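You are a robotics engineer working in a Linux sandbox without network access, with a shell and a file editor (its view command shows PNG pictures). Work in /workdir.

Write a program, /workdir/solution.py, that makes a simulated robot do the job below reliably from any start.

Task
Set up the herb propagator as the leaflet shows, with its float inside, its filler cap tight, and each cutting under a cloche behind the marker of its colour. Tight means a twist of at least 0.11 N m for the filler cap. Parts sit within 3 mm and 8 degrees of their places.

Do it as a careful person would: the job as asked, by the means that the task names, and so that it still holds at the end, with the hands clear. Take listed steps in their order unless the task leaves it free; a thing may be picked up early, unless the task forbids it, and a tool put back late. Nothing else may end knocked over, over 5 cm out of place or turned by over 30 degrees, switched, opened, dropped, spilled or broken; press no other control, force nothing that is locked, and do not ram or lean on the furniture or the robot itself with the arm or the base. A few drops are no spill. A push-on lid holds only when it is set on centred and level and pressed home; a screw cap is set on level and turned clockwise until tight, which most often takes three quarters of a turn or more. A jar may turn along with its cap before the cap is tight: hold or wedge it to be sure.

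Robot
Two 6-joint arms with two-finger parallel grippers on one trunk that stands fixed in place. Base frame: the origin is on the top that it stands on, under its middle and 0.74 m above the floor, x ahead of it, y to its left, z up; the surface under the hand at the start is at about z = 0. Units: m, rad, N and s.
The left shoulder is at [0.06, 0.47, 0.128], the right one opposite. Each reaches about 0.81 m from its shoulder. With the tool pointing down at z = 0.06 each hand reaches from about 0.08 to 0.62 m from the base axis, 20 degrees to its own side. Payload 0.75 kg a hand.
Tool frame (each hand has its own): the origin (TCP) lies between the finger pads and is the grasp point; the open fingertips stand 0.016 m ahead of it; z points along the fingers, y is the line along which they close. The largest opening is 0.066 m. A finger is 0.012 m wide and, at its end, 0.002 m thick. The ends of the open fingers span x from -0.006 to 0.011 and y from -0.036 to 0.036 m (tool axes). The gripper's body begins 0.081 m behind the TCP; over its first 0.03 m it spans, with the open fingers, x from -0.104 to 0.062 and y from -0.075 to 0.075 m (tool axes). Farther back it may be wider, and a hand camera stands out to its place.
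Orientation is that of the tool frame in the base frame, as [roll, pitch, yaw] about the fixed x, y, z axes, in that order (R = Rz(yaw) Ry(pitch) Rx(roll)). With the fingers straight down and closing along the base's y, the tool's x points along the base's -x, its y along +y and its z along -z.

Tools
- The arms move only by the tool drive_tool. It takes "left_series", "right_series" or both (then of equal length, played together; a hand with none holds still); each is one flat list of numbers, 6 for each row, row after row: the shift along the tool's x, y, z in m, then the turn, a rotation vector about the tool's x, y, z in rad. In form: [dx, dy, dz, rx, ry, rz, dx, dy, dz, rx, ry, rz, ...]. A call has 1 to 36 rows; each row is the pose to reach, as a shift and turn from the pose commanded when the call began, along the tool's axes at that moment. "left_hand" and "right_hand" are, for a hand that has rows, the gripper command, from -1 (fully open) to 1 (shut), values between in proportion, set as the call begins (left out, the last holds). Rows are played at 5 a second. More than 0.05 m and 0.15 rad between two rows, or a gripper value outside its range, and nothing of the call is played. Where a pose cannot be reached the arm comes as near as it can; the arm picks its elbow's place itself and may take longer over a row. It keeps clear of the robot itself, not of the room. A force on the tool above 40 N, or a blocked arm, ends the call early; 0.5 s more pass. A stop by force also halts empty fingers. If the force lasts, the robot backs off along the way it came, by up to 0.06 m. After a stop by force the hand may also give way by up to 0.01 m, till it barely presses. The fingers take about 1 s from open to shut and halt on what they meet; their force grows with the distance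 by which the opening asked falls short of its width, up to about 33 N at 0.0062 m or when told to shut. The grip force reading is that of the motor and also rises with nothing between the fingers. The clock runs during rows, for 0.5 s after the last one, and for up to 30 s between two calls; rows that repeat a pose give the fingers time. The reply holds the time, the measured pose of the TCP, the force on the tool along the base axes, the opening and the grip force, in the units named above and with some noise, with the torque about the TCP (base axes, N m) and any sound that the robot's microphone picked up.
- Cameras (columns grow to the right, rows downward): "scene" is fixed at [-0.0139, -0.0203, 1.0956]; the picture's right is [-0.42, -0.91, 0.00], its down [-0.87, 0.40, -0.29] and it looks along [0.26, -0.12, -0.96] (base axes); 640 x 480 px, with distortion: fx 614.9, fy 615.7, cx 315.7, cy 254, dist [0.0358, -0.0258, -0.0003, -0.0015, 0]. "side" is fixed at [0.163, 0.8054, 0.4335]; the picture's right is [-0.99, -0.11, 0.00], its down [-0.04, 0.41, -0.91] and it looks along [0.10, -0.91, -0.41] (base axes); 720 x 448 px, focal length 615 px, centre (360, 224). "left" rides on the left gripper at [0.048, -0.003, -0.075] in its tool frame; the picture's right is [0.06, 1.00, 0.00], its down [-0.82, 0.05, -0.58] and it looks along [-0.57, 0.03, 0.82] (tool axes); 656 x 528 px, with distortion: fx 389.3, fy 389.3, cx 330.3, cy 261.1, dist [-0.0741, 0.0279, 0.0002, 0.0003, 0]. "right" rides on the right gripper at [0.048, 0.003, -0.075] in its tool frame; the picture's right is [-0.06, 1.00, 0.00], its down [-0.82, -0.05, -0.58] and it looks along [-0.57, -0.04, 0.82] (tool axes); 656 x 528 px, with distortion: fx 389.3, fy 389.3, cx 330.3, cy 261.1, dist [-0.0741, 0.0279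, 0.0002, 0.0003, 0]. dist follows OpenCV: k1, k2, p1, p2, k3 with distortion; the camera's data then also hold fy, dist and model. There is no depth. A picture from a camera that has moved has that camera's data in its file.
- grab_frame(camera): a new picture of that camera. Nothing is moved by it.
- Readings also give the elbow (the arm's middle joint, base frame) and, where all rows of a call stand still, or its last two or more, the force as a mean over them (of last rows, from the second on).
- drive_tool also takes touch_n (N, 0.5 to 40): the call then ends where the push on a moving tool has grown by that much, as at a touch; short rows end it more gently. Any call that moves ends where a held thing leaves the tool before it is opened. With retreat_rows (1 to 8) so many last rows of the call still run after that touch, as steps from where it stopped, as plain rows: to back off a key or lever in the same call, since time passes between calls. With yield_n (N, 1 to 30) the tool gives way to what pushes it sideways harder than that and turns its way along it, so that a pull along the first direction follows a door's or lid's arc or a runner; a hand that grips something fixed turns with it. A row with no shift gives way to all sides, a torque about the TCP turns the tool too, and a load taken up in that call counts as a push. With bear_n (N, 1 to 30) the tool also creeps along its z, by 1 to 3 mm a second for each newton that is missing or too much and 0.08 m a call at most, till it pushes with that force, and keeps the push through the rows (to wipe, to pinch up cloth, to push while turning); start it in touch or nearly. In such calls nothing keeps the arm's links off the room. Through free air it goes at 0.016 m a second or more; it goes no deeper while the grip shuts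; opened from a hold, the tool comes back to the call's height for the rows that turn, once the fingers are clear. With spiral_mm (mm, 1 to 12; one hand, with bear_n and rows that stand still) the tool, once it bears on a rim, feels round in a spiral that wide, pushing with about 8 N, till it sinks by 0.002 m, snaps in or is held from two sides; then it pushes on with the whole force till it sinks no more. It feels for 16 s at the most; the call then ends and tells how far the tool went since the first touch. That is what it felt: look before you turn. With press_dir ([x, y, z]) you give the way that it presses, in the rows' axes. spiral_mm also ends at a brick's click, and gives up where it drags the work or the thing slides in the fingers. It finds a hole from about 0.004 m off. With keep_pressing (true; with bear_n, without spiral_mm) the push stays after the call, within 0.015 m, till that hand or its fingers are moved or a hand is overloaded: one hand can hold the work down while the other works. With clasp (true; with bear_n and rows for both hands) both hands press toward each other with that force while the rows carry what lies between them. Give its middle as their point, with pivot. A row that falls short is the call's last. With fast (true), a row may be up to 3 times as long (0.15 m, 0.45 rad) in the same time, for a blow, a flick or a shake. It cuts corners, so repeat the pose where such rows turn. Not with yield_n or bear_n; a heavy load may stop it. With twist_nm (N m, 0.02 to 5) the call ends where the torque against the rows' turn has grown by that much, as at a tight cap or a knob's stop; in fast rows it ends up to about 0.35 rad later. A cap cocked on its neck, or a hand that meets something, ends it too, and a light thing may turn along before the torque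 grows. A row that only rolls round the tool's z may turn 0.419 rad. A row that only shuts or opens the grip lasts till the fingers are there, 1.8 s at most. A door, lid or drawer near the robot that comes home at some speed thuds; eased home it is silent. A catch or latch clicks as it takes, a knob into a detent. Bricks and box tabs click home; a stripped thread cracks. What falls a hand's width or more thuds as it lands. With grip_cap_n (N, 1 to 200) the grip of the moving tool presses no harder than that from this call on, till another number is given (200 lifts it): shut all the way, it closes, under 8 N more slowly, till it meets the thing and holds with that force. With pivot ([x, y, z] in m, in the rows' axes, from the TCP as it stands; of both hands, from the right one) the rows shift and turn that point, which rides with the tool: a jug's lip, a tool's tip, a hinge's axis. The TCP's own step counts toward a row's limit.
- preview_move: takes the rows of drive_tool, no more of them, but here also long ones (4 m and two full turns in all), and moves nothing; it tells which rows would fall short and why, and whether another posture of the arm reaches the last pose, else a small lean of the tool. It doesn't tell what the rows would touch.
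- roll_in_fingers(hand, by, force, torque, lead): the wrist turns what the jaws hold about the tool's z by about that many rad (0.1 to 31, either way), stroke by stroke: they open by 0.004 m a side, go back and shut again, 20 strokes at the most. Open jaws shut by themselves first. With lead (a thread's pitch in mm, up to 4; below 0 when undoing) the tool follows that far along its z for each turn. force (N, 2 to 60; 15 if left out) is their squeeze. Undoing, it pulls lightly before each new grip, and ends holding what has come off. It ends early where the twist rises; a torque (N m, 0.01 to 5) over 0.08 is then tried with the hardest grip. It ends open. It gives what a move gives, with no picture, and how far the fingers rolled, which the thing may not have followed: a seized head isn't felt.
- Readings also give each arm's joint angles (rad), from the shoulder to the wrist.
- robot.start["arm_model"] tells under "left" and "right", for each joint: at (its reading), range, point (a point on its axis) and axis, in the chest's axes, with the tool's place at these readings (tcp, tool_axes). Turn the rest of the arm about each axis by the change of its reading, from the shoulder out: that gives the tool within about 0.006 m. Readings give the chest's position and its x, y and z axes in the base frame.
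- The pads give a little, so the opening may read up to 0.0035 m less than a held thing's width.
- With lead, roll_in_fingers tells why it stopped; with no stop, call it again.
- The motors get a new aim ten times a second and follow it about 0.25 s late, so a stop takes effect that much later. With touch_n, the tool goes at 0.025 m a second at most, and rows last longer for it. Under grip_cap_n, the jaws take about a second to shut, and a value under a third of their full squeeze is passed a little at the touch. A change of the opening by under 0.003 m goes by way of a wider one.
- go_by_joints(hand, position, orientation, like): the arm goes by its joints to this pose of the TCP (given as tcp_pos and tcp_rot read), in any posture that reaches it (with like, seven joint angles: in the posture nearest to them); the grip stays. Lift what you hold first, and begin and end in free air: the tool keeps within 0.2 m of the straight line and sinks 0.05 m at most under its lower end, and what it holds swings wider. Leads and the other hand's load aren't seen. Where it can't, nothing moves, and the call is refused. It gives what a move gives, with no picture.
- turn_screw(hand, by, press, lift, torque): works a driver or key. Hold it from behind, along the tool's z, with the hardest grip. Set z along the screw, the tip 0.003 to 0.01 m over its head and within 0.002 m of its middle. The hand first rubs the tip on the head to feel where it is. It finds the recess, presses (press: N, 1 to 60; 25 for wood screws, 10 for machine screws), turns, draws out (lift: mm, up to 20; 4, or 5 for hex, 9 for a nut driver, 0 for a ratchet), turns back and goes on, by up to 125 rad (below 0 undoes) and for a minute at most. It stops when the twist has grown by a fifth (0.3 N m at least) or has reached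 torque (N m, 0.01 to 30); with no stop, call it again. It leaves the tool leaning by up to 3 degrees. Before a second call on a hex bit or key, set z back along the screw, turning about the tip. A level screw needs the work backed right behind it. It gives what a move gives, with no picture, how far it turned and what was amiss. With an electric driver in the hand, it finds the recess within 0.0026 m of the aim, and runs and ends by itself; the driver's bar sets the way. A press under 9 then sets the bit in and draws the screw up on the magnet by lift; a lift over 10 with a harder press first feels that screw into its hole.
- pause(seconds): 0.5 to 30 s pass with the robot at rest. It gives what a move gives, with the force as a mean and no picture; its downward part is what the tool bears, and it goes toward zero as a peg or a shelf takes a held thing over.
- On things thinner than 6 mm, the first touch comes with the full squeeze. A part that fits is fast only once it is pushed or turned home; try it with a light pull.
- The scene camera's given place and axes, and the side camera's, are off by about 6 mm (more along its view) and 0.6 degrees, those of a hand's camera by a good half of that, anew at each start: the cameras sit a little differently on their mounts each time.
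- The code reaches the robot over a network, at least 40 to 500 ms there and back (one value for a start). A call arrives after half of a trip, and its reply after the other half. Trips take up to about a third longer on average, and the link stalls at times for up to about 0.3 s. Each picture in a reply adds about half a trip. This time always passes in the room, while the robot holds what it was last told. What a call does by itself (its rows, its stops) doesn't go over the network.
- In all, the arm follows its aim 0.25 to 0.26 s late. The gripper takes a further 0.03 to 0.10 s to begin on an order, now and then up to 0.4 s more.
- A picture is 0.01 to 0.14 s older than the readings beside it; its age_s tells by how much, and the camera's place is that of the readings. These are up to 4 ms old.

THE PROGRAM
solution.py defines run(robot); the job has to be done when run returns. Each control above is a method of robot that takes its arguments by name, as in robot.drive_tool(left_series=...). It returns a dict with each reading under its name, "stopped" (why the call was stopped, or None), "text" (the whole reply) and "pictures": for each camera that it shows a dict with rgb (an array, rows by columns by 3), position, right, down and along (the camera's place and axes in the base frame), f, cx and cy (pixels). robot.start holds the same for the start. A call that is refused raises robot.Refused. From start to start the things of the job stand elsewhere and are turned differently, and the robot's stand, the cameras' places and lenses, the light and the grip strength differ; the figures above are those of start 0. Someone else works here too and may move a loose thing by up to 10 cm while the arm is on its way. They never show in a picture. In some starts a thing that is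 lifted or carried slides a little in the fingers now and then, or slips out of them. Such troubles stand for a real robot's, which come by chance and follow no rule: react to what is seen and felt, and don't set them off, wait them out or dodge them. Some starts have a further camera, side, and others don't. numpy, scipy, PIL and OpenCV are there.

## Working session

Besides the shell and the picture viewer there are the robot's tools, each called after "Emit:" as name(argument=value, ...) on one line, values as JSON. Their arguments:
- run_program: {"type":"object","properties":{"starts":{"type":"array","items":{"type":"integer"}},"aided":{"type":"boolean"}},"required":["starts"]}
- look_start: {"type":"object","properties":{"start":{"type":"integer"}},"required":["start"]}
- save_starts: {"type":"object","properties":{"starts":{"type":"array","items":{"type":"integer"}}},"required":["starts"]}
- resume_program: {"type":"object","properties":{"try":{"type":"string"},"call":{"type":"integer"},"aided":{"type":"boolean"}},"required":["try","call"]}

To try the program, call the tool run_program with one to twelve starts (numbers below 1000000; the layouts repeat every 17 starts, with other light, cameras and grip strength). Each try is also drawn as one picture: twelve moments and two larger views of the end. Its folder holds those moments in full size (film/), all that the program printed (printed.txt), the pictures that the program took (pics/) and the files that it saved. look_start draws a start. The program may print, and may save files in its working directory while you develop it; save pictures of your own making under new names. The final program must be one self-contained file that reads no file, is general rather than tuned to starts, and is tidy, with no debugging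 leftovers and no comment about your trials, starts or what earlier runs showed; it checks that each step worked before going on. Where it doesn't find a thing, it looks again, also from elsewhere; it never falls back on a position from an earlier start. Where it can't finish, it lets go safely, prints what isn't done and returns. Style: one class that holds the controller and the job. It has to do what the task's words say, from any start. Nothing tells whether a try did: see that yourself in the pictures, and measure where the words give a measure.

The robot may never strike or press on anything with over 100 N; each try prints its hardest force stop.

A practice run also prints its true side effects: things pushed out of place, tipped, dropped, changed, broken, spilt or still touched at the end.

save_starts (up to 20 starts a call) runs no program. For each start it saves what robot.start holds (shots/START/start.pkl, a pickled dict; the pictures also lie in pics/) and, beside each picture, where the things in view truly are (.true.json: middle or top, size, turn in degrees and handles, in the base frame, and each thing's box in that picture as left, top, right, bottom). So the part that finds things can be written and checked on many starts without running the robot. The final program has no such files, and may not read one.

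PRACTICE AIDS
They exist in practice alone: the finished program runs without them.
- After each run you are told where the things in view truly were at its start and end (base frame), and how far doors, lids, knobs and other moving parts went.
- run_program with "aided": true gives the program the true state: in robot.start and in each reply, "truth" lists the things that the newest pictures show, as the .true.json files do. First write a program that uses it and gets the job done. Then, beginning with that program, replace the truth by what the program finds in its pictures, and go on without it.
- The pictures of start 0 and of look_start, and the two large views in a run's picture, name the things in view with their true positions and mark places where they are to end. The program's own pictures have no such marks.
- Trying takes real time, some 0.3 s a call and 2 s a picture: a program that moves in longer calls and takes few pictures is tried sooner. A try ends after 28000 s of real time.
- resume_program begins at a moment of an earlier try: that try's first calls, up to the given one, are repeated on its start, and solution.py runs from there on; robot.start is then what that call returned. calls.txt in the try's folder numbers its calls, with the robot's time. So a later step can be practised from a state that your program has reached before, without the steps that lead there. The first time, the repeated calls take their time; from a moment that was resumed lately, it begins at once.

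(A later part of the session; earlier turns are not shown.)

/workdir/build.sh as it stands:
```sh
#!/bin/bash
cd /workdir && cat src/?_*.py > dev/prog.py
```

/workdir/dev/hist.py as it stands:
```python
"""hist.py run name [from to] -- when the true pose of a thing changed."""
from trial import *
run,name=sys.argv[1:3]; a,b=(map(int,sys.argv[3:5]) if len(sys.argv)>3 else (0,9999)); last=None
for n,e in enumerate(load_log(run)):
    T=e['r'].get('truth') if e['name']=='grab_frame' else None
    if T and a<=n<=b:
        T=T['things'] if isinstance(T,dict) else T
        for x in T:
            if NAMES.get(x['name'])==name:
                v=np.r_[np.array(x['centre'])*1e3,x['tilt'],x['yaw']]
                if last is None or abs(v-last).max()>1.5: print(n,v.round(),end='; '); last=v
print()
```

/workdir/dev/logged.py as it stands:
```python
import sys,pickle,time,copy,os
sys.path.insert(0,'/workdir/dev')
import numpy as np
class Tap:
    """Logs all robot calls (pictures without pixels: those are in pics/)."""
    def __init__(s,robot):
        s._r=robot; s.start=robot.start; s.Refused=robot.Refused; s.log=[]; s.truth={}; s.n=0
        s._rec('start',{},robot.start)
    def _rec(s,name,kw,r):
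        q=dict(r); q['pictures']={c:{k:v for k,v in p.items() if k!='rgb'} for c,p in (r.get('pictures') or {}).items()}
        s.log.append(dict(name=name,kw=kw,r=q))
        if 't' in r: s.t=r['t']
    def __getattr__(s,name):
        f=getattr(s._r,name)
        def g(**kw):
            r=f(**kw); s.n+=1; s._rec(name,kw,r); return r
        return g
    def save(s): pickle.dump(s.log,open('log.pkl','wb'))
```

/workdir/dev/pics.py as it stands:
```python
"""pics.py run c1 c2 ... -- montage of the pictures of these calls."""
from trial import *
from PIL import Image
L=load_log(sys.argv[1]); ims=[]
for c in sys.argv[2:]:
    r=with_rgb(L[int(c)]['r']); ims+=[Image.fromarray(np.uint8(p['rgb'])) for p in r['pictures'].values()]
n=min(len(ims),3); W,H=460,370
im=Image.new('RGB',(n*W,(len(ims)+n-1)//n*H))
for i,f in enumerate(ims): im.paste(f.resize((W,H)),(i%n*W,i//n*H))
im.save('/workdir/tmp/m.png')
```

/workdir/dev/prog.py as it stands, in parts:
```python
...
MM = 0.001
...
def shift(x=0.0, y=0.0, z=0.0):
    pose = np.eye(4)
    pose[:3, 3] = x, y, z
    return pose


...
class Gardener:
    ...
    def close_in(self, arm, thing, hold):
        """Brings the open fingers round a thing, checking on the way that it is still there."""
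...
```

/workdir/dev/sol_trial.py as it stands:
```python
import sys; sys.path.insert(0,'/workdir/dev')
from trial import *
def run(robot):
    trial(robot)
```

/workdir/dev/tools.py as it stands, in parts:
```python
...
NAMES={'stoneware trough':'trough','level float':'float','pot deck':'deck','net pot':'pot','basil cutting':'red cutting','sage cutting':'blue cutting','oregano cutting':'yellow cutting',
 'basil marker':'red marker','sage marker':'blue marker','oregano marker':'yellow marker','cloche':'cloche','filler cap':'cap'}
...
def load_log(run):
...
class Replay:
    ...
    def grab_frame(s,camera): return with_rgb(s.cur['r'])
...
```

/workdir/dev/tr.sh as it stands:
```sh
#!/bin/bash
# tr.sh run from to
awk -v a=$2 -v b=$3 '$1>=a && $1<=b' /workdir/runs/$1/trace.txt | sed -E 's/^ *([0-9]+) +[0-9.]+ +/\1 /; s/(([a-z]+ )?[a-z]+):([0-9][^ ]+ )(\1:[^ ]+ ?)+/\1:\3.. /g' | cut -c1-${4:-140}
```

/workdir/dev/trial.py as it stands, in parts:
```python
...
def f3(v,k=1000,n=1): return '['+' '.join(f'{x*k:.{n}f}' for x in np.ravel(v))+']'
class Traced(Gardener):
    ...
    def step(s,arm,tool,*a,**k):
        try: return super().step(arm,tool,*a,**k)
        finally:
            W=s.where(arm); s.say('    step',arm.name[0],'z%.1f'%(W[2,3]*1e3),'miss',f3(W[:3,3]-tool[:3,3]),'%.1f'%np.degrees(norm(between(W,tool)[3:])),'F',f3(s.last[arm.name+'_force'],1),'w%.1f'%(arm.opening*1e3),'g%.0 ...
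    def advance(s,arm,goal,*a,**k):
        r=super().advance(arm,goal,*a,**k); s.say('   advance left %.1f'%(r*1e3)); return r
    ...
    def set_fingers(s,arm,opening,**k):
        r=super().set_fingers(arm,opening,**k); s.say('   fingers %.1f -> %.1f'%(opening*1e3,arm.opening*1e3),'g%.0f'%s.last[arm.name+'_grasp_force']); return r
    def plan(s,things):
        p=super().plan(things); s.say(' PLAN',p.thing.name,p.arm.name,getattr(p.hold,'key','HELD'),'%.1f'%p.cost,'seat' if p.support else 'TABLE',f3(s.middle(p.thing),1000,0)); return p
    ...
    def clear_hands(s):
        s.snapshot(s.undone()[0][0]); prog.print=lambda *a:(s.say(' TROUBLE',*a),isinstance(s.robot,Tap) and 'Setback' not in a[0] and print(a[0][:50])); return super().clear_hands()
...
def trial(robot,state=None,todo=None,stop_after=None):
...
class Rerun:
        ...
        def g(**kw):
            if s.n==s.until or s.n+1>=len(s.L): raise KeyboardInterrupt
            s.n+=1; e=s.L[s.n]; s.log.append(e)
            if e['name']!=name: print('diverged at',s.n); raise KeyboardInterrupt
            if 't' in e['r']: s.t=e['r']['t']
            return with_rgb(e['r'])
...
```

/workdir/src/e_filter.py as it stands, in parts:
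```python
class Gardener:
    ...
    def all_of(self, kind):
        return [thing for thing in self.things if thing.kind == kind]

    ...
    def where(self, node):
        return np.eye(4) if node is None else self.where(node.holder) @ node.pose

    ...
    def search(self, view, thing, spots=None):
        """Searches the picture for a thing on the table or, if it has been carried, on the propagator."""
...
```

```bash
cd /workdir/dev && for r in 020_start11 026_start113 027_start113 028_start113 033_start147; do echo $r; python hist.py $r float 0 200; done; ./tr.sh 033_start147 44 110 140 | grep -v "advance\|SNAP"; python pics.py 033_start147 43 47 58 63 81 86
```

```text
020_start11
5 [173. 414.  48.   0. -86.]; 101 [ 223.  361.   18.   99. -139.]; 139 [ 222.  359.   48.  100. -139.]; 142 [279. 561.  52.  97. -67.]; 146 [281. 560.  40.  97. -67.]; 158 [280. 558.  10.  99. -72.]; 198 [280. 557.  40.  99. -70.]; 
026_start113
5 [173. 414.  48.   0. -86.]; 123 [ 174.  413.   48.    0. -142.]; 156 [ 176.  412.   75.    7. -142.]; 159 [295.  -2.  86.   1.  21.]; 161 [295.   0.  72.   1.  21.]; 168 [296.  -1.  46.   2.  22.]; 171 [295.   0.  46.   0.  22.]; 
027_start113
5 [173. 414.  48.   0. -86.]; 86 [174. 414.  48.   0. -75.]; 116 [ 234.  363.   18.   99. -157.]; 138 [ 233.  363.   48.   99. -157.]; 141 [400. 560.  53.  97.  56.]; 145 [401. 560.  38.  97.  56.]; 153 [402. 560.  11.  98.  56.]; 159 [403. 563.  10.  99.  53.]; 167 [405. 563.  13.  92.  64.]; 177 [405. 563.  14.  90.  66.]; 186 [404. 563.  13.  93.  63.]; 198 [404. 563.  14.  90.  67.]; 
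028_start113
5 [173. 414.  48.   0. -86.]; 97 [ 173.  441.   43.   50. -128.]; 
033_start147
5 [173. 414.  48.   0. -86.]; 58 [174. 413.  48.   2. -78.]; 65 [173. 413.  48.   0. -79.]; 81 [171. 414.  58.   4. -77.]; 88 [196. 436.  18.  99. -40.]; 
44 step l z104.0 miss [-0.6 -1.2 -1.7] 0.4 F [2.0 0.0 0.1] w17.6 g0
45 step l z106.8 miss [1.0 0.4 1.0] 0.4 F [0.1 -0.3 -2.0] w17.6 g0
46 step l z106.9 miss [1.7 0.3 1.1] 0.7 F [1.1 0.5 0.3] w17.6 g0
47 step l z105.5 miss [0.4 0.7 -0.3] 0.3 F [1.9 -0.7 0.3] w17.6 g0
48 look#16 left  float:0.99/s1/e1.00 chg[0.1 0.2 -0.1] tilt0.5 ERR[0.9 0.0 -1.8]1
49 step l z101.8 miss [0.5 -0.1 0.2] 0.2 F [0.7 0.1 1.7] w17.6 g0
50 step l z97.6 miss [-0.5 1.0 -0.4] 0.4 F [0.4 0.4 1.8] w17.6 g0
51 step l z94.4 miss [1.2 0.2 0.5] 0.3 F [-0.2 0.3 1.8] w17.6 g0
52 step l z91.0 miss [-1.0 0.8 0.0] 0.3 F [1.0 0.6 1.6] w17.6 g0
53 step l z87.4 miss [1.5 -0.3 0.4] 0.2 F [1.6 -0.1 1.3] w17.6 g0
54 step l z85.6 miss [1.9 -1.1 0.6] 0.5 F [4.6 0.3 2.4] w17.5 g0
55 step l z84.9 miss [0.7 -1.9 -0.1] 0.2 F [3.3 -1.7 0.6] w17.2 g0
56 fingers 0.0 -> 6.7 g21
57 step l z108.8 miss [-2.6 1.7 -5.9] 1.1 F [-2.3 -0.5 -18.7] w6.7 g22
58 look#17 left  float:0.33/s0/e0.42X .. chg[1.9 -1.1 0.4] tilt2.5 ERR[-1.5 2.5 22.5]1
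59 ! drive_tool stopped in row 1 (left hand): the held thing left the tool; the commanded pose is now the measured one [] 
61 TROUBLE Setback: the left arm's move was cut short (stopped in row 1 (left hand): the held thing left the tool).
64 travel l [128 434 269] w65.7
65 look#18 left  deck:0.96/s5/e0.98
66 travel l [144 361 191] w65.7
67 look#19 left  deck:0.89/s5/e0.32 float:0.81/s0/e0.94 chg[-0.3 -0.2 -0.2] tilt0.3 ERR[0.5 0.2 -4.2]0
67 PLAN float left (0, 30, 0) 1.4 seat [173 413 44]
68 travel l [202 435 135] w17.6
70 look#20 left  float:0.82/s1/e1.00 chg[0.2 -0.0 0.3] tilt0.4 ERR[0.6 0.1 -3.9]0
71 step l z104.1 miss [0.1 -1.0 0.4] 0.4 F [0.7 1.0 1.4] w17.6 g0
72 step l z103.0 miss [-0.2 0.6 -0.7] 0.4 F [1.1 -0.4 0.6] w17.6 g0
73 look#21 left  float:0.96/s1/e0.97 chg[-0.1 0.3 0.8] tilt0.4 ERR[0.5 0.4 -3.1]0
74 step l z98.1 miss [0.8 0.6 -1.0] 0.2 F [0.3 0.2 2.4] w17.6 g0
75 step l z95.0 miss [1.8 1.5 -0.1] 0.2 F [2.3 1.7 0.5] w17.6 g0
76 step l z91.6 miss [0.2 -0.5 -0.6] 0.2 F [2.8 -0.1 -0.8] w17.6 g0
77 step l z86.8 miss [0.6 -0.4 -1.2] 0.4 F [0.9 0.8 1.3] w17.5 g0
78 step l z82.8 miss [2.1 -0.4 -0.9] 0.4 F [1.7 0.5 3.5] w17.5 g0
79 fingers 0.0 -> 6.6 g21
80 step l z104.3 miss [-5.2 2.1 -7.6] 1.5 F [-1.4 0.5 -19.6] w7.1 g22
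81 look#22 left  float:0.42/s0/e0.42X .. chg[1.9 -1.1 -0.3] tilt1.0 ERR[-0.9 -0.0 8.9]-3
82 ! drive_tool stopped in row 3 (left hand): the held thing left the tool; the commanded pose is now the measured one [] 
84 TROUBLE Setback: the left arm's move was cut short (stopped in row 3 (left hand): the held thing left the tool).
87 travel l [191 496 263] w65.5
88 look#23 left  deck:0.95/s4/e0.58
89 travel l [288 439 141] w65.5
90 look#24 left  deck:1.00/s0/e0.34 float:0.91/s6/e0.82 chg[-0.4 -4.5 -5.1] tilt99.8 ERR[-4.1 -0.3 -8.3]1
90 PLAN float left (1, -60, 0) 3.6 seat [192 436 10]
91 travel l [246 488 60] w18.7
93 look#25 left  float:0.78/s12/e0.48 chg[2.5 -0.3 2.8] tilt99.8 ERR[-1.6 -0.6 -5.5]1
94 step l z37.1 miss [0.6 1.2 0.9] 0.1 F [0.7 0.5 0.8] w18.7 g0
95 step l z35.3 miss [-1.2 -0.3 -0.9] 0.1 F [1.0 0.1 0.8] w18.7 g0
96 step l z36.0 miss [-0.1 -0.4 -0.2] 0.3 F [-2.7 -0.6 0.4] w18.7 g0
97 look#26 left  float:0.80/s2/e0.65 chg[0.7 -0.1 0.7] tilt99.8 ERR[-0.9 -0.6 -4.8]1
98 step l z32.7 miss [2.0 0.5 0.2] 0.5 F [0.2 1.0 1.2] w18.7 g0
99 step l z29.0 miss [-1.1 -0.1 -1.1] 0.3 F [0.7 -0.5 1.7] w18.7 g0
100 step l z25.6 miss [0.5 -0.3 0.0] 0.4 F [0.7 0.7 1.9] w18.7 g0
101 step l z21.6 miss [-0.1 0.3 -0.6] 0.2 F [0.1 -0.4 1.4] w18.7 g0
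102 step l z20.5 miss [1.8 1.8 2.1] 0.1 F [3.0 7.1 19.8] w18.4 g0
102 TROUBLE Setback: the fingers met something on their way to the float.
105 step l z68.2 miss [0.3 0.6 1.4] 0.3 F [-0.4 0.0 -1.7] w18.4 g0
106 travel l [214 421 171] w66.2
107 look#27 left  chg[0.1 -0.0 0.0] tilt99.8
108 travel l [300 557 249] w66.2
109 look#28 scene  trough:0.43/s0/e1.00X .. deck:0.99/s1/e1.00
110 travel r [295 -350 271] w66.3
```

```bash
cd /workdir/dev && python pics.py 033_start147 48 58 67 81 90 97
```

```text
(no output)
```

View /workdir/tmp/m.png

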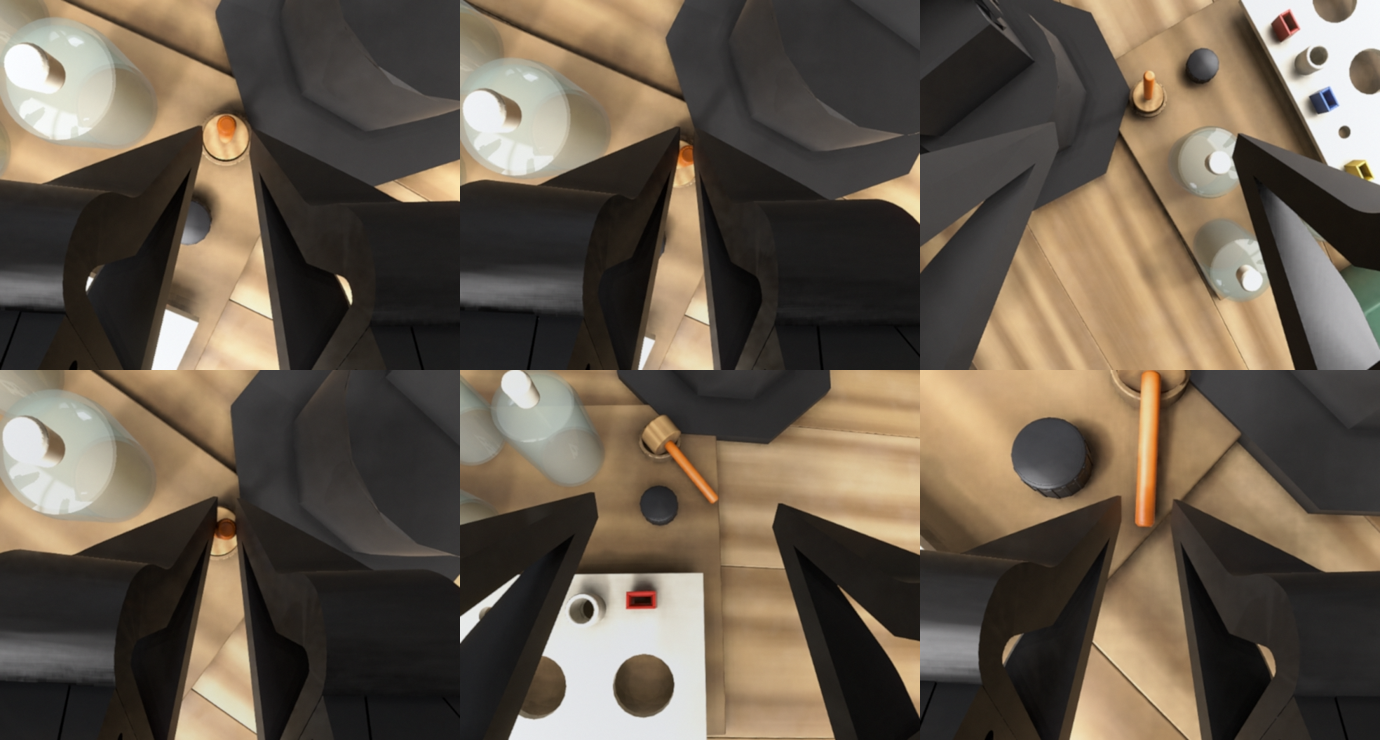

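```bash
cd /workdir && ls runs/033_start147/state | sort -n | head -5; ./build.sh; cat > solution.py <<'EOF'
import sys; sys.path.insert(0,"/workdir/dev")
from trial import *
def todo(g):
    g.clear_hands()
    f=g.all_of('float')[0]; p=g.plan([f]); arm=p.arm
    g.close_in(arm,f,p.hold); g.set_fingers(arm,0,grip_cap_n=18)
    T0=g.where(arm)
    def rep(tag):
        r=g.robot.grab_frame(camera='left'); T=r['truth']; T=T['things'] if isinstance(T,dict) else T
        x=[x for x in T if NAMES.get(x['name'])=='float'][0]
        print(tag,f3(g.where(arm)[:3,3]-T0[:3,3]),'F',f3(arm.force,1),'w%.1f'%(arm.opening*1e3),f3(x['centre'],1000,0),x['tilt'],np.round(arm.joints,2))
    rep(0)
    for h in (2,4,6,9,12,15,18,22,26,30):
        g.step(arm,shift(z=h*MM)@T0); rep(h)
        if arm.force[2]<-12: break
def run(robot):
    trial(robot,state="/workdir/runs/033_start147/state/39.pkl",todo=todo)
EOF
```

```text
2.pkl
33.pkl
37.pkl
61.pkl
84.pkl
```

```bash
cd /workdir && sed -i 's/39.pkl/37.pkl/' solution.py
```

```text
(no output)
```

Emit:
resume_program(try="033_start147", call=37, aided=true)

```text
start 147: the program ran to its end; ended at 130 s after 37 calls; force stops 0; side effects: prop float is still touched; picture: runs/034_start147/film.png
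truly, at the start (base frame, m): stoneware trough middle [0.32, 0.04, 0.031], turned -84.0 degrees; level float middle [0.173, 0.414, 0.048], turned -86.0 degrees; pot deck middle [0.353, 0.34, 0.034], turned -86.0 degrees; net pot middle [0.094, -0.244, 0.021], turned 96.0 degrees; basil cutting middle [0.285, -0.32, 0.047], turned -90.0 degrees; basil marker middle [0.195, -0.24, 0.034], turned -90.0 degrees; cloche middle [0.189, 0.337, 0.051], turned 8.0 degrees; net pot middle [0.145, -0.036, 0.024], turned 139.0 degrees; sage cutting middle [0.285, -0.16, 0.047], turned -90.0 degrees; sage marker middle [0.195, -0.315, 0.034], turned -90.0 degrees; cloche middle [0.173, 0.248, 0.051], turned -86.0 degrees; net pot middle [0.277, -0.429, 0.021], turned -34.0 degrees; oregano cutting middle [0.285, -0.239, 0.047], turned -90.0 degrees; oregano marker middle [0.195, -0.165, 0.034], turned -90.0 degrees; cloche middle [0.261, 0.259, 0.051], turned -86.0 degrees; filler cap middle [0.233, 0.417, 0.016], turned -86.0 degrees
truly, at the end (base frame, m): stoneware trough middle [0.32, 0.04, 0.031], turned -84.0 degrees; level float middle [0.173, 0.413, 0.078], turned -86.0 degrees; pot deck middle [0.353, 0.34, 0.034], turned -86.0 degrees; net pot middle [0.094, -0.244, 0.021], turned 96.0 degrees; basil cutting middle [0.285, -0.32, 0.047], turned -90.0 degrees; basil marker middle [0.195, -0.24, 0.034], turned -90.0 degrees; cloche middle [0.189, 0.337, 0.051], turned 8.0 degrees; net pot middle [0.145, -0.036, 0.024], turned 139.0 degrees; sage cutting middle [0.285, -0.16, 0.047], turned -90.0 degrees; sage marker middle [0.195, -0.315, 0.034], turned -90.0 degrees; cloche middle [0.173, 0.248, 0.051], turned -86.0 degrees; net pot middle [0.277, -0.429, 0.021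], turned -34.0 degrees; oregano cutting middle [0.285, -0.239, 0.047], turned -90.0 degrees; oregano marker middle [0.195, -0.165, 0.034], turned -90.0 degrees; cloche middle [0.261, 0.259, 0.051], turned -86.0 degrees; filler cap middle [0.233, 0.417, 0.016], turned -86.0 degrees
0 [0.0 0.0 0.0] F [2.4 0.1 3.2] w6.6 [173 414 48] 0 [ 0.01 -0.32  2.5   0.32  1.44  0.39]
2 [1.2 -0.2 2.2] F [-1.5 0.2 -2.2] w6.5 [174 414 50] 0 [ 0.01 -0.32  2.5   0.32  1.44  0.4 ]
4 [1.0 -0.2 4.4] F [-0.1 0.7 -3.2] w6.5 [174 414 53] 0 [ 0.01 -0.33  2.49  0.32  1.45  0.39]
6 [0.7 0.1 6.8] F [0.6 -0.2 -2.8] w6.5 [173 414 55] 0 [ 0.01 -0.33  2.49  0.32  1.46  0.39]
9 [1.8 -0.1 8.5] F [-0.1 -0.1 -2.3] w6.5 [174 414 56] 0 [ 0.01 -0.33  2.48  0.32  1.47  0.4 ]
12 [1.0 0.2 12.6] F [1.4 -0.3 -2.1] w6.5 [174 414 61] 0 [ 0.01 -0.35  2.48  0.32  1.49  0.4 ]
15 [1.1 -0.8 15.7] F [1.2 -0.1 -2.6] w6.5 [173 413 64] 0 [ 0.01 -0.36  2.47  0.32  1.5   0.41]
18 [0.3 -0.9 18.0] F [1.1 -0.8 -2.6] w6.5 [173 413 66] 1 [ 0.01 -0.37  2.47  0.32  1.51  0.41]
22 [0.7 -0.3 22.9] F [0.5 -0.3 -1.3] w6.5 [173 414 71] 1 [ 0.01 -0.37  2.46  0.32  1.53  0.41]
26 [0.2 0.3 25.2] F [2.3 -0.7 -4.0] w6.6 [173 414 73] 1 [ 0.01 -0.38  2.45  0.31  1.54  0.42]
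30 [0.1 -0.5 29.5] F [0.6 -1.1 -2.8] w6.5 [173 413 78] 1 [ 0.01 -0.39  2.44  0.32  1.56  0.42]
GRADE deck 304.2/0, float 432.0/1, cap 98.4/0, pot 503.6/0, red cutting 740.7/0, cloche 190.7/0, red marker 662.1/0, pot 440.4/0, blue cutting 508.8/0, cloche 139.9/0, blue marker 663.2/0, pot 381.4/0, yellow cutting 513.9/0, cloche 118.5/0, yellow marker 445.4/0
time 129 calls 37 cpu 3
```

```bash
cd /workdir && cat > solution.py <<'EOF'
import sys; sys.path.insert(0,"/workdir/dev")
from trial import *
def todo(g):
    g.clear_hands()
    f=g.all_of('float')[0]; p=g.plan([f]); arm=p.arm
    g.close_in(arm,f,p.hold); g.set_fingers(arm,0,grip_cap_n=18)
    T0=g.where(arm); out=open('exp.txt','w')
    def rep(tag):
        r=g.robot.grab_frame(camera='left'); T=r['truth']; T=T['things'] if isinstance(T,dict) else T
        x=[x for x in T if NAMES.get(x['name'])=='float'][0]
        print(tag,f3(g.where(arm)[:3,3]-T0[:3,3]),'F',f3(arm.force,1),'w%.1f'%(arm.opening*1e3),f3(x['centre'],1000,0),x['tilt'],file=out,flush=True)
    for name,path in (('A',[(0,0,4.5),(0,0,30)]),('B',[(0,0,10),(0,0,20),(0,0,30)]),('C',[(-1.8,.9,h) for h in (0,2,4,7,10,14,18)]),('D',[(0,0,30)])):
        for q in path:
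            g.step(arm,shift(*np.multiply(q,MM))@T0); rep((name,q))
            if arm.force[2]<-8: break
        g.advance(arm,T0); rep('down')
def run(robot):
    trial(robot,state="/workdir/runs/033_start147/state/37.pkl",todo=todo)
EOF
```

```text
(no output)
```

Emit:
resume_program(try="033_start147", call=37, aided=true)

```text
start 147: the program ran to its end; ended at 165 s after 77 calls; force stops 0; side effects: prop float is still touched; picture: runs/035_start147/film.png
truly, at the start (base frame, m): stoneware trough middle [0.32, 0.04, 0.031], turned -84.0 degrees; level float middle [0.173, 0.414, 0.048], turned -86.0 degrees; pot deck middle [0.353, 0.34, 0.034], turned -86.0 degrees; net pot middle [0.094, -0.244, 0.021], turned 96.0 degrees; basil cutting middle [0.285, -0.32, 0.047], turned -90.0 degrees; basil marker middle [0.195, -0.24, 0.034], turned -90.0 degrees; cloche middle [0.189, 0.337, 0.051], turned 8.0 degrees; net pot middle [0.145, -0.036, 0.024], turned 139.0 degrees; sage cutting middle [0.285, -0.16, 0.047], turned -90.0 degrees; sage marker middle [0.195, -0.315, 0.034], turned -90.0 degrees; cloche middle [0.173, 0.248, 0.051], turned -86.0 degrees; net pot middle [0.277, -0.429, 0.021], turned -34.0 degrees; oregano cutting middle [0.285, -0.239, 0.047], turned -90.0 degrees; oregano marker middle [0.195, -0.165, 0.034], turned -90.0 degrees; cloche middle [0.261, 0.259, 0.051], turned -86.0 degrees; filler cap middle [0.233, 0.417, 0.016], turned -86.0 degrees
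truly, at the end (base frame, m): stoneware trough middle [0.32, 0.04, 0.031], turned -84.0 degrees; level float middle [0.178, 0.415, 0.056], turned -83.0 degrees; pot deck middle [0.353, 0.34, 0.034], turned -86.0 degrees; net pot middle [0.094, -0.244, 0.021], turned 96.0 degrees; basil cutting middle [0.285, -0.32, 0.047], turned -90.0 degrees; basil marker middle [0.195, -0.24, 0.034], turned -90.0 degrees; cloche middle [0.189, 0.337, 0.051], turned 8.0 degrees; net pot middle [0.145, -0.036, 0.024], turned 139.0 degrees; sage cutting middle [0.285, -0.16, 0.047], turned -90.0 degrees; sage marker middle [0.195, -0.315, 0.034], turned -90.0 degrees; cloche middle [0.173, 0.248, 0.051], turned -86.0 degrees; net pot middle [0.277, -0.429, 0.021], turned -34.0 degrees; oregano cutting middle [0.285, -0.239, 0.047], turned -90.0 degrees; oregano marker middle [0.195, -0.165, 0.034], turned -90.0 degrees; cloche middle [0.261, 0.259, 0.051], turned -86.0 degrees; filler cap middle [0.233, 0.417, 0.016], turned -86.0 degrees
GRADE deck 304.2/0, float 431.5/8, cap 98.4/0, pot 503.6/0, red cutting 740.7/0, cloche 190.7/0, red marker 662.1/0, pot 440.4/0, blue cutting 508.8/0, cloche 139.9/0, blue marker 663.2/0, pot 381.4/0, yellow cutting 513.9/0, cloche 118.5/0, yellow marker 445.4/0
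time 164 calls 77 cpu 3
```

```bash
cd /workdir && cat runs/035*/exp.txt
```

```text
('A', (0, 0, 4.5)) [1.2 -0.8 7.2] F [0.3 -1.3 -1.9] w6.7 [175 413 56] 1
('A', (0, 0, 30)) [0.7 -1.0 32.4] F [0.1 0.7 -3.0] w6.7 [173 413 81] 1
down [2.3 -0.7 7.2] F [-3.4 1.2 22.8] w6.7 [175 413 55] 1
('B', (0, 0, 10)) [2.7 1.2 8.8] F [-0.4 -0.4 -1.8] w6.7 [176 416 57] 1
('B', (0, 0, 20)) [2.3 1.0 21.2] F [0.3 -1.6 -1.6] w6.7 [175 415 70] 2
('B', (0, 0, 30)) [1.3 -0.1 30.9] F [0.0 -0.2 -3.3] w6.7 [174 414 79] 1
down [3.1 -1.2 7.1] F [-0.2 2.3 19.3] w6.7 [177 413 56] 3
('C', (-1.8, 0.9, 0)) [-1.6 -0.8 4.9] F [-2.3 0.0 26.9] w7.1 [174 413 55] 7
('C', (-1.8, 0.9, 2)) [-1.6 -1.0 4.8] F [-1.7 -2.0 23.2] w6.9 [174 413 55] 7
('C', (-1.8, 0.9, 4)) [-1.8 -0.5 5.2] F [-0.7 -2.8 -0.6] w7.0 [174 414 55] 7
('C', (-1.8, 0.9, 7)) [0.1 0.9 8.0] F [0.6 -0.3 -2.0] w6.9 [175 416 58] 7
('C', (-1.8, 0.9, 10)) [-0.5 0.1 10.6] F [-0.8 0.3 -2.1] w6.9 [175 415 60] 6
('C', (-1.8, 0.9, 14)) [-0.9 0.3 15.7] F [-0.9 0.5 -2.2] w6.9 [175 415 66] 7
('C', (-1.8, 0.9, 18)) [-0.7 0.5 19.3] F [-2.9 -0.8 -1.5] w6.9 [175 415 69] 7
down [1.7 -0.7 5.3] F [0.1 1.5 15.1] w6.9 [177 415 55] 8
('D', (0, 0, 30)) [1.0 -0.6 31.4] F [0.0 0.1 -1.7] w6.9 [177 415 81] 9
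down [2.5 -1.1 5.7] F [-1.4 2.8 14.7] w6.9 [178 415 56] 8
```

```bash
cd /workdir/dev && cp sol_trial.py ../solution.py; ./tr.sh 033_start147 103 540 150 | grep -E "PLAN|TROUBLE|advance|SURVEY" | cut -c1-110 | head -70; python hist.py 033_start147 float 85 560
```

```text
138 SURVEY missing, doubt ['float'] []
138 TROUBLE Setback: the float isn't to be seen.
148 PLAN float left (1, -60, 0) 5.2 seat [193 435 10]
162 advance left 4.4
162 TROUBLE Setback: the fingers met something on their way to the float.
167 PLAN float left (1, -60, 0) 6.7 seat [196 434 12]
178 advance left 6.6
178 TROUBLE Setback: the fingers met something on their way to the float.
214 SURVEY missing, doubt ['float'] []
214 TROUBLE Setback: the float isn't to be seen.
224 PLAN float left (1, -100, 0) 7.5 TABLE [196 437 16]
234 advance left 3.0
234 TROUBLE Setback: the fingers met something on their way to the float.
272 SURVEY missing, doubt ['float'] []
272 TROUBLE Setback: the float isn't to be seen.
318 SURVEY missing, doubt ['float'] []
318 TROUBLE Setback: the float isn't to be seen.
328 PLAN float left (1, -60, 0) 8.2 seat [194 435 10]
339 advance left 6.1
339 TROUBLE Setback: the fingers met something on their way to the float.
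344 PLAN float left (1, -60, 0) 9.8 seat [198 436 12]
354 advance left 5.9
354 TROUBLE Setback: the fingers met something on their way to the float.
392 SURVEY missing, doubt ['float'] []
392 TROUBLE Setback: the float isn't to be seen.
434 SURVEY missing, doubt ['float'] []
434 TROUBLE Setback: the float isn't to be seen.
476 SURVEY missing, doubt ['float'] []
476 TROUBLE Setback: the float isn't to be seen.
498 PLAN float left (1, -60, 0) 8.9 seat [186 424 15]
501 TROUBLE Setback: the float isn't where it was.
505 PLAN float left (1, -100, 0) 10.8 TABLE [197 434 16]
520 advance left -0.5
523 TROUBLE Setback: the float has swung in the fingers.
525 PLAN float left HELD 5.1 TABLE [198 433 41]
88 [196. 436.  18.  99. -40.]; 523 [197. 434.  40.  80. -62.]; 528 [396. 562.  57.  96. -20.]; 534 [398. 561.  40.  96. -20.]; 543 [397. 561.  10.  99. -15.]; 549 [397. 562.  10.  99. -13.]; 
```

```bash
cd /workdir/dev && cat t_why.py; ./tr.sh 033_start147 103 150 150 | grep -E "look|travel" | cut -c1-120; python t_why.py 033_start147 float 107 183
```

```text
"""t_why.py run name calls -- silhouette scores, fits and paint maps of a search."""
from trial import *
run,name,calls=sys.argv[1],sys.argv[2],[int(a) for a in sys.argv[3:]]
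ims=[]
realm=prog.match_silhouettes; realf=prog.fit_outline; realu=prog.uncovered
for n,g,cam,sub,T in looks(run,lambda n,_:n in calls):
    t=[t for t in g.things if t.name==name][0]; v=g.take_picture(cam,t); S=[]; F=[]; U=[]
    prog.match_silhouettes=lambda *a:(S.append(realm(*a)),S[-1])[1]
    prog.fit_outline=lambda *a:(F.append(realf(*a)),F[-1])[1]
    prog.uncovered=lambda *a:(U.append(realu(*a)),U[-1])[1]
    O=g.bodies(cam,[t]); recognise(v,g.where(cam),t,O)
    print(n,[round(float(max(x[0] for x in s)),2) for s in S],[f'{f.share:.2f}/{f.edges.exposed:.2f}/{f.surprise:.0f}' for f in F if f],[(x['centre'],x['tilt']) for x in T or [] if NAMES.get(x['name'])==name],f3(g.middle(t)))
    m=paint_map(v,next(iter(t.paints)))
    ims+=[np.uint8(v.rgb[...,::-1]),np.uint8(np.dstack([m*255]*2+[np.maximum(m,(1-U[0])*.4)*255]))]
mont(ims,4,'/workdir/tmp/m.png',.55)
106 travel l [214 421 171] w66.2
107 look#27 left  chg[0.1 -0.0 0.0] tilt99.8
108 travel l [300 557 249] w66.2
109 look#28 scene  trough:0.43/s0/e1.00X .. deck:0.99/s1/e1.00
110 travel r [295 -350 271] w66.3
111 look#29 right  trough:0.88/s1/e0.93 deck:0.84/s1/e1.00
112 travel r [198 -161 271] w66.3
113 look#30 right  trough:0.93/s1/e0.50
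114 travel r [511 -290 271] w66.3
115 look#31 right  trough:0.87/s2/e0.96 deck:0.82/s3/e1.00
116 travel r [300 -558 246] w66.3
117 travel l [203 430 174] w66.2
118 look#32 left  trough:0.87/s1/e0.83 deck:0.91/s0/e0.72 float:0.64/s0/e0.99 .. chg[14.8 26.4 0.0] tilt96.9 ERR[1.2 -0.
119 travel l [186 418 171] w66.2
120 look#33 left  deck:0.88/s0/e0.21 chg[0.1 -0.0 -0.0] tilt96.9
121 travel l [299 555 249] w66.2
122 travel r [404 -485 271] w66.3
123 look#34 right 
124 travel r [210 -460 269] w66.3
125 look#35 right 
126 travel r [322 -84 272] w66.3
127 look#36 right  trough:0.57/s0/e0.89
128 travel r [298 -555 249] w66.3
129 travel l [225 114 270] w66.2
130 look#37 left  trough:0.80/s0/e0.60
131 travel l [242 370 271] w66.2
132 look#38 left  trough:0.87/s1/e1.00 deck:0.92/s1/e0.77
133 travel l [458 280 272] w66.2
134 look#39 left  trough:0.92/s1/e0.95 deck:0.90/s1/e0.90
135 travel l [407 534 270] w66.2
136 look#40 left  trough:0.85/s0/e1.00 deck:0.90/s1/e1.00
137 travel l [303 556 250] w66.2
138 look#41 scene  trough:0.43/s0/e1.00X .. deck:0.99/s0/e1.00
141 travel l [147 437 274] w66.2
142 look#42 left  deck:0.98/s1/e0.73
143 travel l [300 556 250] w66.2
144 look#43 scene  trough:0.63/s0/e1.00 deck:0.99/s0/e1.00
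145 travel l [183 514 264] w66.2
146 look#44 left  deck:0.94/s3/e0.31
147 travel l [288 439 143] w66.2
148 look#45 left  deck:0.99/s0/e0.34 float:0.89/s6/e0.83 chg[-0.6 -4.6 -5.1] tilt99.8 ERR[-3.3 -0.7 -7.9]1
149 travel l [247 487 62] w18.1
107 [] [] [([0.196, 0.436, 0.018], 99)] [195.1 435.4 13.2]
183 [0.07, 0.29, 0.32, 0.26, 0.23] [] [([0.196, 0.436, 0.018], 99)] [197.1 434.2 13.0]
```

View /workdir/tmp/m.png

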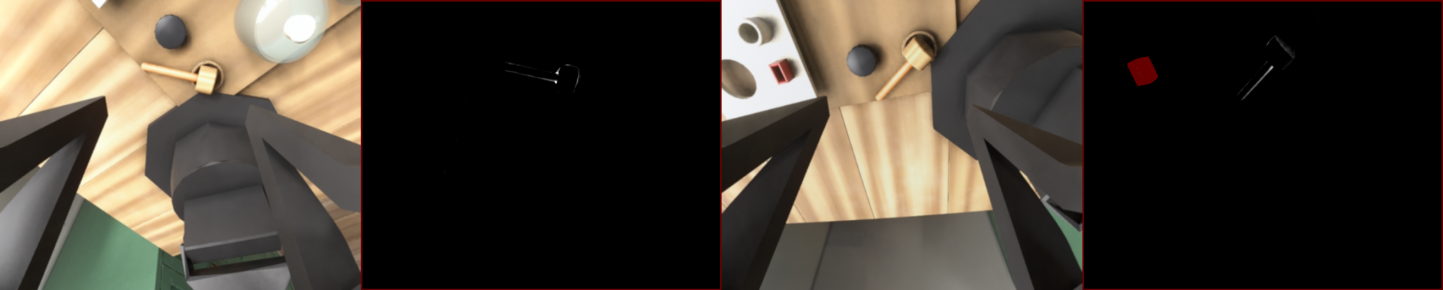

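```bash
cd /workdir/dev && python hist.py 033_start129 "red cutting"; python hist.py 025_start5 "red cutting" | tail -c 300; ./tr.sh 033_start129 380 500 150 | awk '/PLAN red cutting/,/VERIFY red cutting/' | tail -28; cd ../runs; python3 - <<'EOF'
import glob,re,collections
import numpy as np
D=collections.defaultdict(list)
for f in sorted(glob.glob('02[5-9]_*/trace.txt')+glob.glob('033_*/trace.txt')):
    L=open(f).read().split('\n'); kind=None; left=None; F=None
    for i,l in enumerate(L):
        if ' PLAN ' in l: kind=[k for k in ('float','deck','cap','pot','cutting','cloche','marker') if k in l][0]
        if 'advance left' in l: left=float(l.split()[-1]); m=re.search(r'F \[(\S+) (\S+) (\S+)\]',L[i-1]); F=float(m.group(3)) if m else 0
        if 'VERIFY' in l and left is not None and kind in l: D[kind].append((left,F,f[:12],l.split()[0])); left=None
for k,v in D.items(): print(k,len(v),np.percentile([x[0] for x in v],[0,10,50,90,97,100]).round(1),np.percentile([x[1] for x in v],[10,50,90]).round(0),sorted(v)[-3:])
EOF
```

```text
5 [ 285. -370.   47.    0.  -90.]; 469 [ 283. -369.   76.    0.  -90.]; 472 [350.  -3. 143.   1.  38.]; 476 [350.  -4. 123.   0.  37.]; 481 [350.  -3. 104.   1.  37.]; 493 [344.  -3.  95.  18.  49.]; 549 [346.  -3.  94.  17.  49.]; 
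5 [ 335. -320.   47.    0.  -90.]; 456 [ 335. -320.   77.    0.  -90.]; 459 [134.  -2. 138.   1. -40.]; 464 [134.  -1. 122.   1. -40.]; 469 [134.  -3. 104.   1. -40.]; 482 [134.   0.  91.   0. -42.]; 
470 travel r [349 -4 147] w37.2
472 look#100 right  deck:0.97/s2/e0.49 red cutting:0.65/s0/e1.00 .. chg[-0.0 0.1 -0.1] tilt0.4 ERR[0.2 -0.7 0.1]-1
473 step r z127.3 miss [0.6 1.2 1.5] 0.5 F [2.7 4.9 0.3] w37.2 g16
474 step r z124.3 miss [0.6 -0.3 -1.5] 0.3 F [1.3 2.8 0.5] w37.2 g16
475 step r z126.5 miss [-0.3 0.4 0.7] 0.2 F [-0.2 0.3 -1.7] w37.2 g16
476 look#101 right  deck:0.98/s1/e0.43 red cutting:0.65/s0/e1.00 .. chg[0.1 -0.0 0.1] tilt0.3 ERR[-0.1 0.1 -0.6]0
477 step r z125.5 miss [0.0 1.0 3.4] 0.5 F [3.1 6.1 0.0] w37.2 g16
478 step r z120.7 miss [0.1 -0.8 -0.4] 0.3 F [-0.4 -0.7 1.0] w37.2 g16
479 step r z115.3 miss [0.3 -0.6 -0.9] 0.3 F [0.9 0.8 1.0] w37.2 g16
480 step r z108.4 miss [-0.5 0.6 -2.4] 0.2 F [3.2 5.9 0.5] w37.2 g16
480 advance left -2.3
481 look#102 right  deck:0.97/s0/e0.29 red cutting:0.68/s0/e1.00 chg[0.0 -0.0 -0.1] tilt0.4 ERR[-0.4 -0.7 0.2]-1
482 step r z110.5 miss [-0.6 0.1 0.6] 0.2 F [-0.7 -0.6 -1.8] w37.2 g16
483 step r z110.8 miss [0.3 -1.0 0.9] 0.2 F [0.9 -0.6 -0.8] w37.2 g16
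484 step r z110.6 miss [0.6 0.2 0.8] 0.3 F [0.0 -0.2 1.2] w37.2 g16
485 step r z109.1 miss [-0.0 0.4 -0.8] 0.2 F [1.4 1.3 0.5] w37.2 g16
486 step r z111.0 miss [-0.2 0.5 1.1] 0.2 F [-2.0 -4.4 -1.4] w37.2 g16
487 step r z108.6 miss [0.3 1.0 2.1] 0.5 F [0.4 0.3 1.4] w37.2 g15
488 step r z102.2 miss [-0.4 -0.6 -1.9] 0.2 F [0.2 0.8 0.7] w37.2 g16
489 step r z99.1 miss [-0.2 0.4 1.4] 0.5 F [0.0 0.3 1.0] w37.2 g16
490 step r z96.1 miss [-0.6 1.1 1.5] 0.5 F [0.6 1.7 9.3] w37.2 g16
490 advance left 1.8
491 fingers 47.2 -> 46.7 g0
492 step r z152.1 miss [-0.7 -2.5 -2.3] 0.4 F [0.5 0.0 -1.8] w47.2 g0
493 look#103 right  deck:0.98/s6/e0.61 red cutting:0.62/s1/e1.00 .. pot:0.29/s0/e0.78X chg[-0.2 -1.2 0.0] tilt1.1 ERR[5.3 -1.3 -3.2]-17
494 travel r [365 -16 172] w66.0
495 look#104 right  deck:0.80/s1/e0.51 red cutting:0.59/s0/e1.00 .. chg[0.0 -0.2 -0.2] tilt1.2 ERR[5.3 -1.5 -3.4]-17
495 VERIFY red cutting True [-75.2 18.9 -13.9] rot [-0.0 1.0 -48.0]
float 37 [0.7 1.1 2.1 3.  3.6 4.9] [ 4. 10. 12.] [(3.2, 11.6, '033_start128', '103'), (3.6, 13.9, '033_start142', '71'), (4.9, 12.7, '025_start67/', '101')]
deck 37 [0.7 1.  1.9 2.4 4.1 4.9] [ 6. 10. 12.] [(2.8, 6.2, '028_start102', '104'), (4.2, 9.7, '025_start80/', '130'), (4.9, 12.9, '026_start106', '119')]
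cap 37 [0.3 0.7 1.1 1.6 1.8 2.2] [ 1.  9. 11.] [(1.8, 5.7, '033_start128', '186'), (1.8, 10.7, '033_start129', '143'), (2.2, 11.1, '028_start124', '137')]
pot 112 [-1.1  1.   1.6  2.9  5.   8.4] [ 3.  9. 12.] [(6.6, 18.7, '027_start121', '240'), (6.9, 15.1, '033_start129', '255'), (8.4, 10.9, '033_start139', '243')]
cutting 114 [0.4 1.  2.2 3.5 4.2 5.2] [ 2. 10. 13.] [(4.2, 12.2, '025_start32/', '527'), (4.6, 12.0, '027_start124', '615'), (5.2, 3.2, '033_start147', '1153')]
cloche 119 [-0.2  0.7  1.1  1.4  1.6  2. ] [-0.  6. 11.] [(1.8, 11.7, '033_start129', '655'), (1.9, 6.4, '027_start124', '1237'), (2.0, 3.9, '028_start124', '619')]
marker 108 [-1.9  0.3  1.   1.8  2.   3. ] [ 1.  4. 10.] [(2.1, -1.4, '028_start110', '867'), (2.5, -0.7, '033_start135', '907'), (3.0, 3.3, '025_start44/', '790')]
```

```bash
cd /workdir/dev && python hist.py 033_start139 deck 100 260; python - <<'EOF'
from trial import *
for run,a,b in (('033_start139',170,203),):
    L=load_log(run)
    for n in range(a,b):
        e=L[n]; r=e['r']
        if 'left_tcp_pos' in r and e['name']!='grab_frame':
            print(n,e['name'][:5],'tw' if 'twist_nm' in e.get('kw',{}) else '',f3(r['left_tcp_pos']),f3(r['left_tcp_rot'],57.3,0),'F',f3(r['left_force'],1),'T',f3(r['left_ft_torque'],1,2),'w%.0f'%(r['left_width']*1e3),(r['stopped'] or '')[:30])
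EOF
./tr.sh 033_start139 196 215 160 | grep -E "look|VERIFY"
```

```text
101 [332. -51.  72.   0. -92.]; 194 [335. -53.  75.   4. -95.]; 203 [339. -51.  75.   4. -92.]; 236 [341. -53.  76.   4. -93.]; 
170 drive  [299.1 -13.1 101.6] [-178 0 -157] F [0.5 0.1 -1.6] T [-0.09 -0.09 0.03] w40 
171 drive  [299.3 -13.5 103.6] [-178 0 -157] F [1.0 -1.7 -0.3] T [-0.03 0.06 -0.04] w28 
172 drive tw [298.9 -13.6 104.1] [178 -0 20] F [0.7 -3.1 -0.2] T [0.25 0.10 0.02] w28 
173 drive  [299.8 -13.9 104.1] [178 -0 20] F [2.4 -4.1 0.5] T [0.04 0.07 0.00] w40 
174 drive  [300.5 -14.7 106.5] [-178 0 -157] F [2.2 -2.3 0.3] T [0.03 -0.02 0.00] w40 
176 drive  [299.4 -14.3 101.8] [-178 0 -157] F [-1.1 1.3 1.3] T [0.00 0.03 0.01] w40 
177 drive  [299.5 -14.2 99.2] [-178 0 -157] F [-2.4 4.1 -0.6] T [-0.05 -0.04 -0.03] w40 
178 drive  [299.4 -13.8 99.1] [-178 0 -157] F [-3.4 5.0 0.1] T [-0.20 -0.11 0.00] w28 
179 drive tw [299.6 -14.2 97.3] [179 0 19] F [-1.2 0.8 9.0] T [0.30 0.16 0.06] w28 
180 drive  [301.1 -14.7 96.7] [178 -0 19] F [-0.4 1.5 0.5] T [-0.05 -0.06 0.00] w40 
181 drive  [300.6 -14.4 96.9] [-178 0 -157] F [-1.2 2.3 -1.0] T [-0.04 -0.02 0.02] w40 
183 drive  [300.1 -14.7 96.6] [-178 0 -157] F [3.0 -5.3 0.6] T [0.04 0.07 -0.04] w40 
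184 drive  [300.0 -14.2 99.4] [-178 0 -157] F [3.3 -3.9 0.4] T [0.03 0.06 -0.04] w40 
185 drive  [300.6 -14.7 101.1] [-178 1 -157] F [-2.1 4.6 -0.4] T [-0.08 -0.05 -0.01] w40 
186 drive  [300.0 -14.5 98.8] [-178 0 -158] F [-1.8 4.8 -0.7] T [-0.06 -0.06 0.00] w40 
187 drive  [300.9 -14.8 98.2] [-178 1 -157] F [2.9 -6.1 0.0] T [0.06 0.05 0.02] w40 
188 drive  [300.9 -13.8 97.2] [-178 1 -157] F [2.5 -4.4 0.9] T [0.08 0.10 0.03] w28 
189 drive tw [302.1 -13.9 97.8] [178 -0 30] F [2.4 -3.0 3.8] T [0.21 0.04 -0.14] w28 stopped in row 25 (left hand):
190 go_by  [301.9 -13.8 97.9] [178 -0 30] F [-0.5 1.9 -0.5] T [-0.10 -0.02 0.00] w28 
191 go_by  [301.8 -13.8 98.0] [178 -0 30] F [-1.4 1.8 0.2] T [-0.07 -0.02 0.00] w28 
192 drive  [301.9 -14.5 98.2] [178 -0 30] F [1.9 -3.4 0.2] T [0.06 0.03 0.01] w40 
193 drive  [302.5 -15.1 99.5] [-177 1 -157] F [0.4 0.5 -0.4] T [-0.07 -0.07 -0.03] w40 
195 drive  [303.1 -13.9 100.9] [-178 1 -157] F [-1.6 4.2 -1.1] T [-0.13 -0.03 0.02] w40 
196 drive  [303.7 -14.0 100.7] [-178 1 -157] F [-2.4 3.7 0.4] T [-0.12 -0.12 0.03] w28 
197 drive tw [305.5 -13.1 100.5] [-178 1 -163] F [1.6 -2.8 2.6] T [0.23 0.06 -0.07] w28 stopped in row 3 (left hand): 
198 go_by  [305.2 -12.7 100.7] [-178 1 -163] F [-0.5 3.2 -2.2] T [-0.08 -0.05 -0.01] w28 
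199 go_by  [305.2 -12.7 100.9] [-178 1 -163] F [-2.0 3.0 -2.8] T [-0.05 -0.04 0.02] w28 
200 drive  [305.9 -13.1 100.1] [-178 1 -163] F [1.6 -3.6 1.2] T [0.06 0.07 0.01] w40 
201 drive  [304.4 -10.6 161.0] [-178 1 -163] F [-0.5 -0.5 -0.6] T [-0.04 -0.02 0.01] w40 
202 drive  [340.9 16.4 128.3] [-178 -44 -143] F [-2.8 1.0 -0.3] T [0.01 -0.02 0.01] w66 
203 look#44 left  deck:0.44/s12/e0.46X .. cap:0.98/s3/e1.00 chg[1.7 0.0 -0.6] tilt2.0 ERR[-0.4 2.4 -0.9]-2
205 look#45 left  deck:0.33/s10/e0.51X .. cap:1.00/s1/e0.88 chg[0.5 0.2 0.7] tilt2.0 ERR[0.2 2.6 -0.2]-2
210 look#46 left  pot:1.00/s0/e1.00 chg[0.2 0.3 -0.3] tilt0.1 ERR[0.5 2.5 -0.1]0
212 look#47 left  pot:1.00/s1/e1.00 chg[-0.0 -0.2 -0.1] tilt0.0 ERR[0.4 2.3 -0.2]0
```

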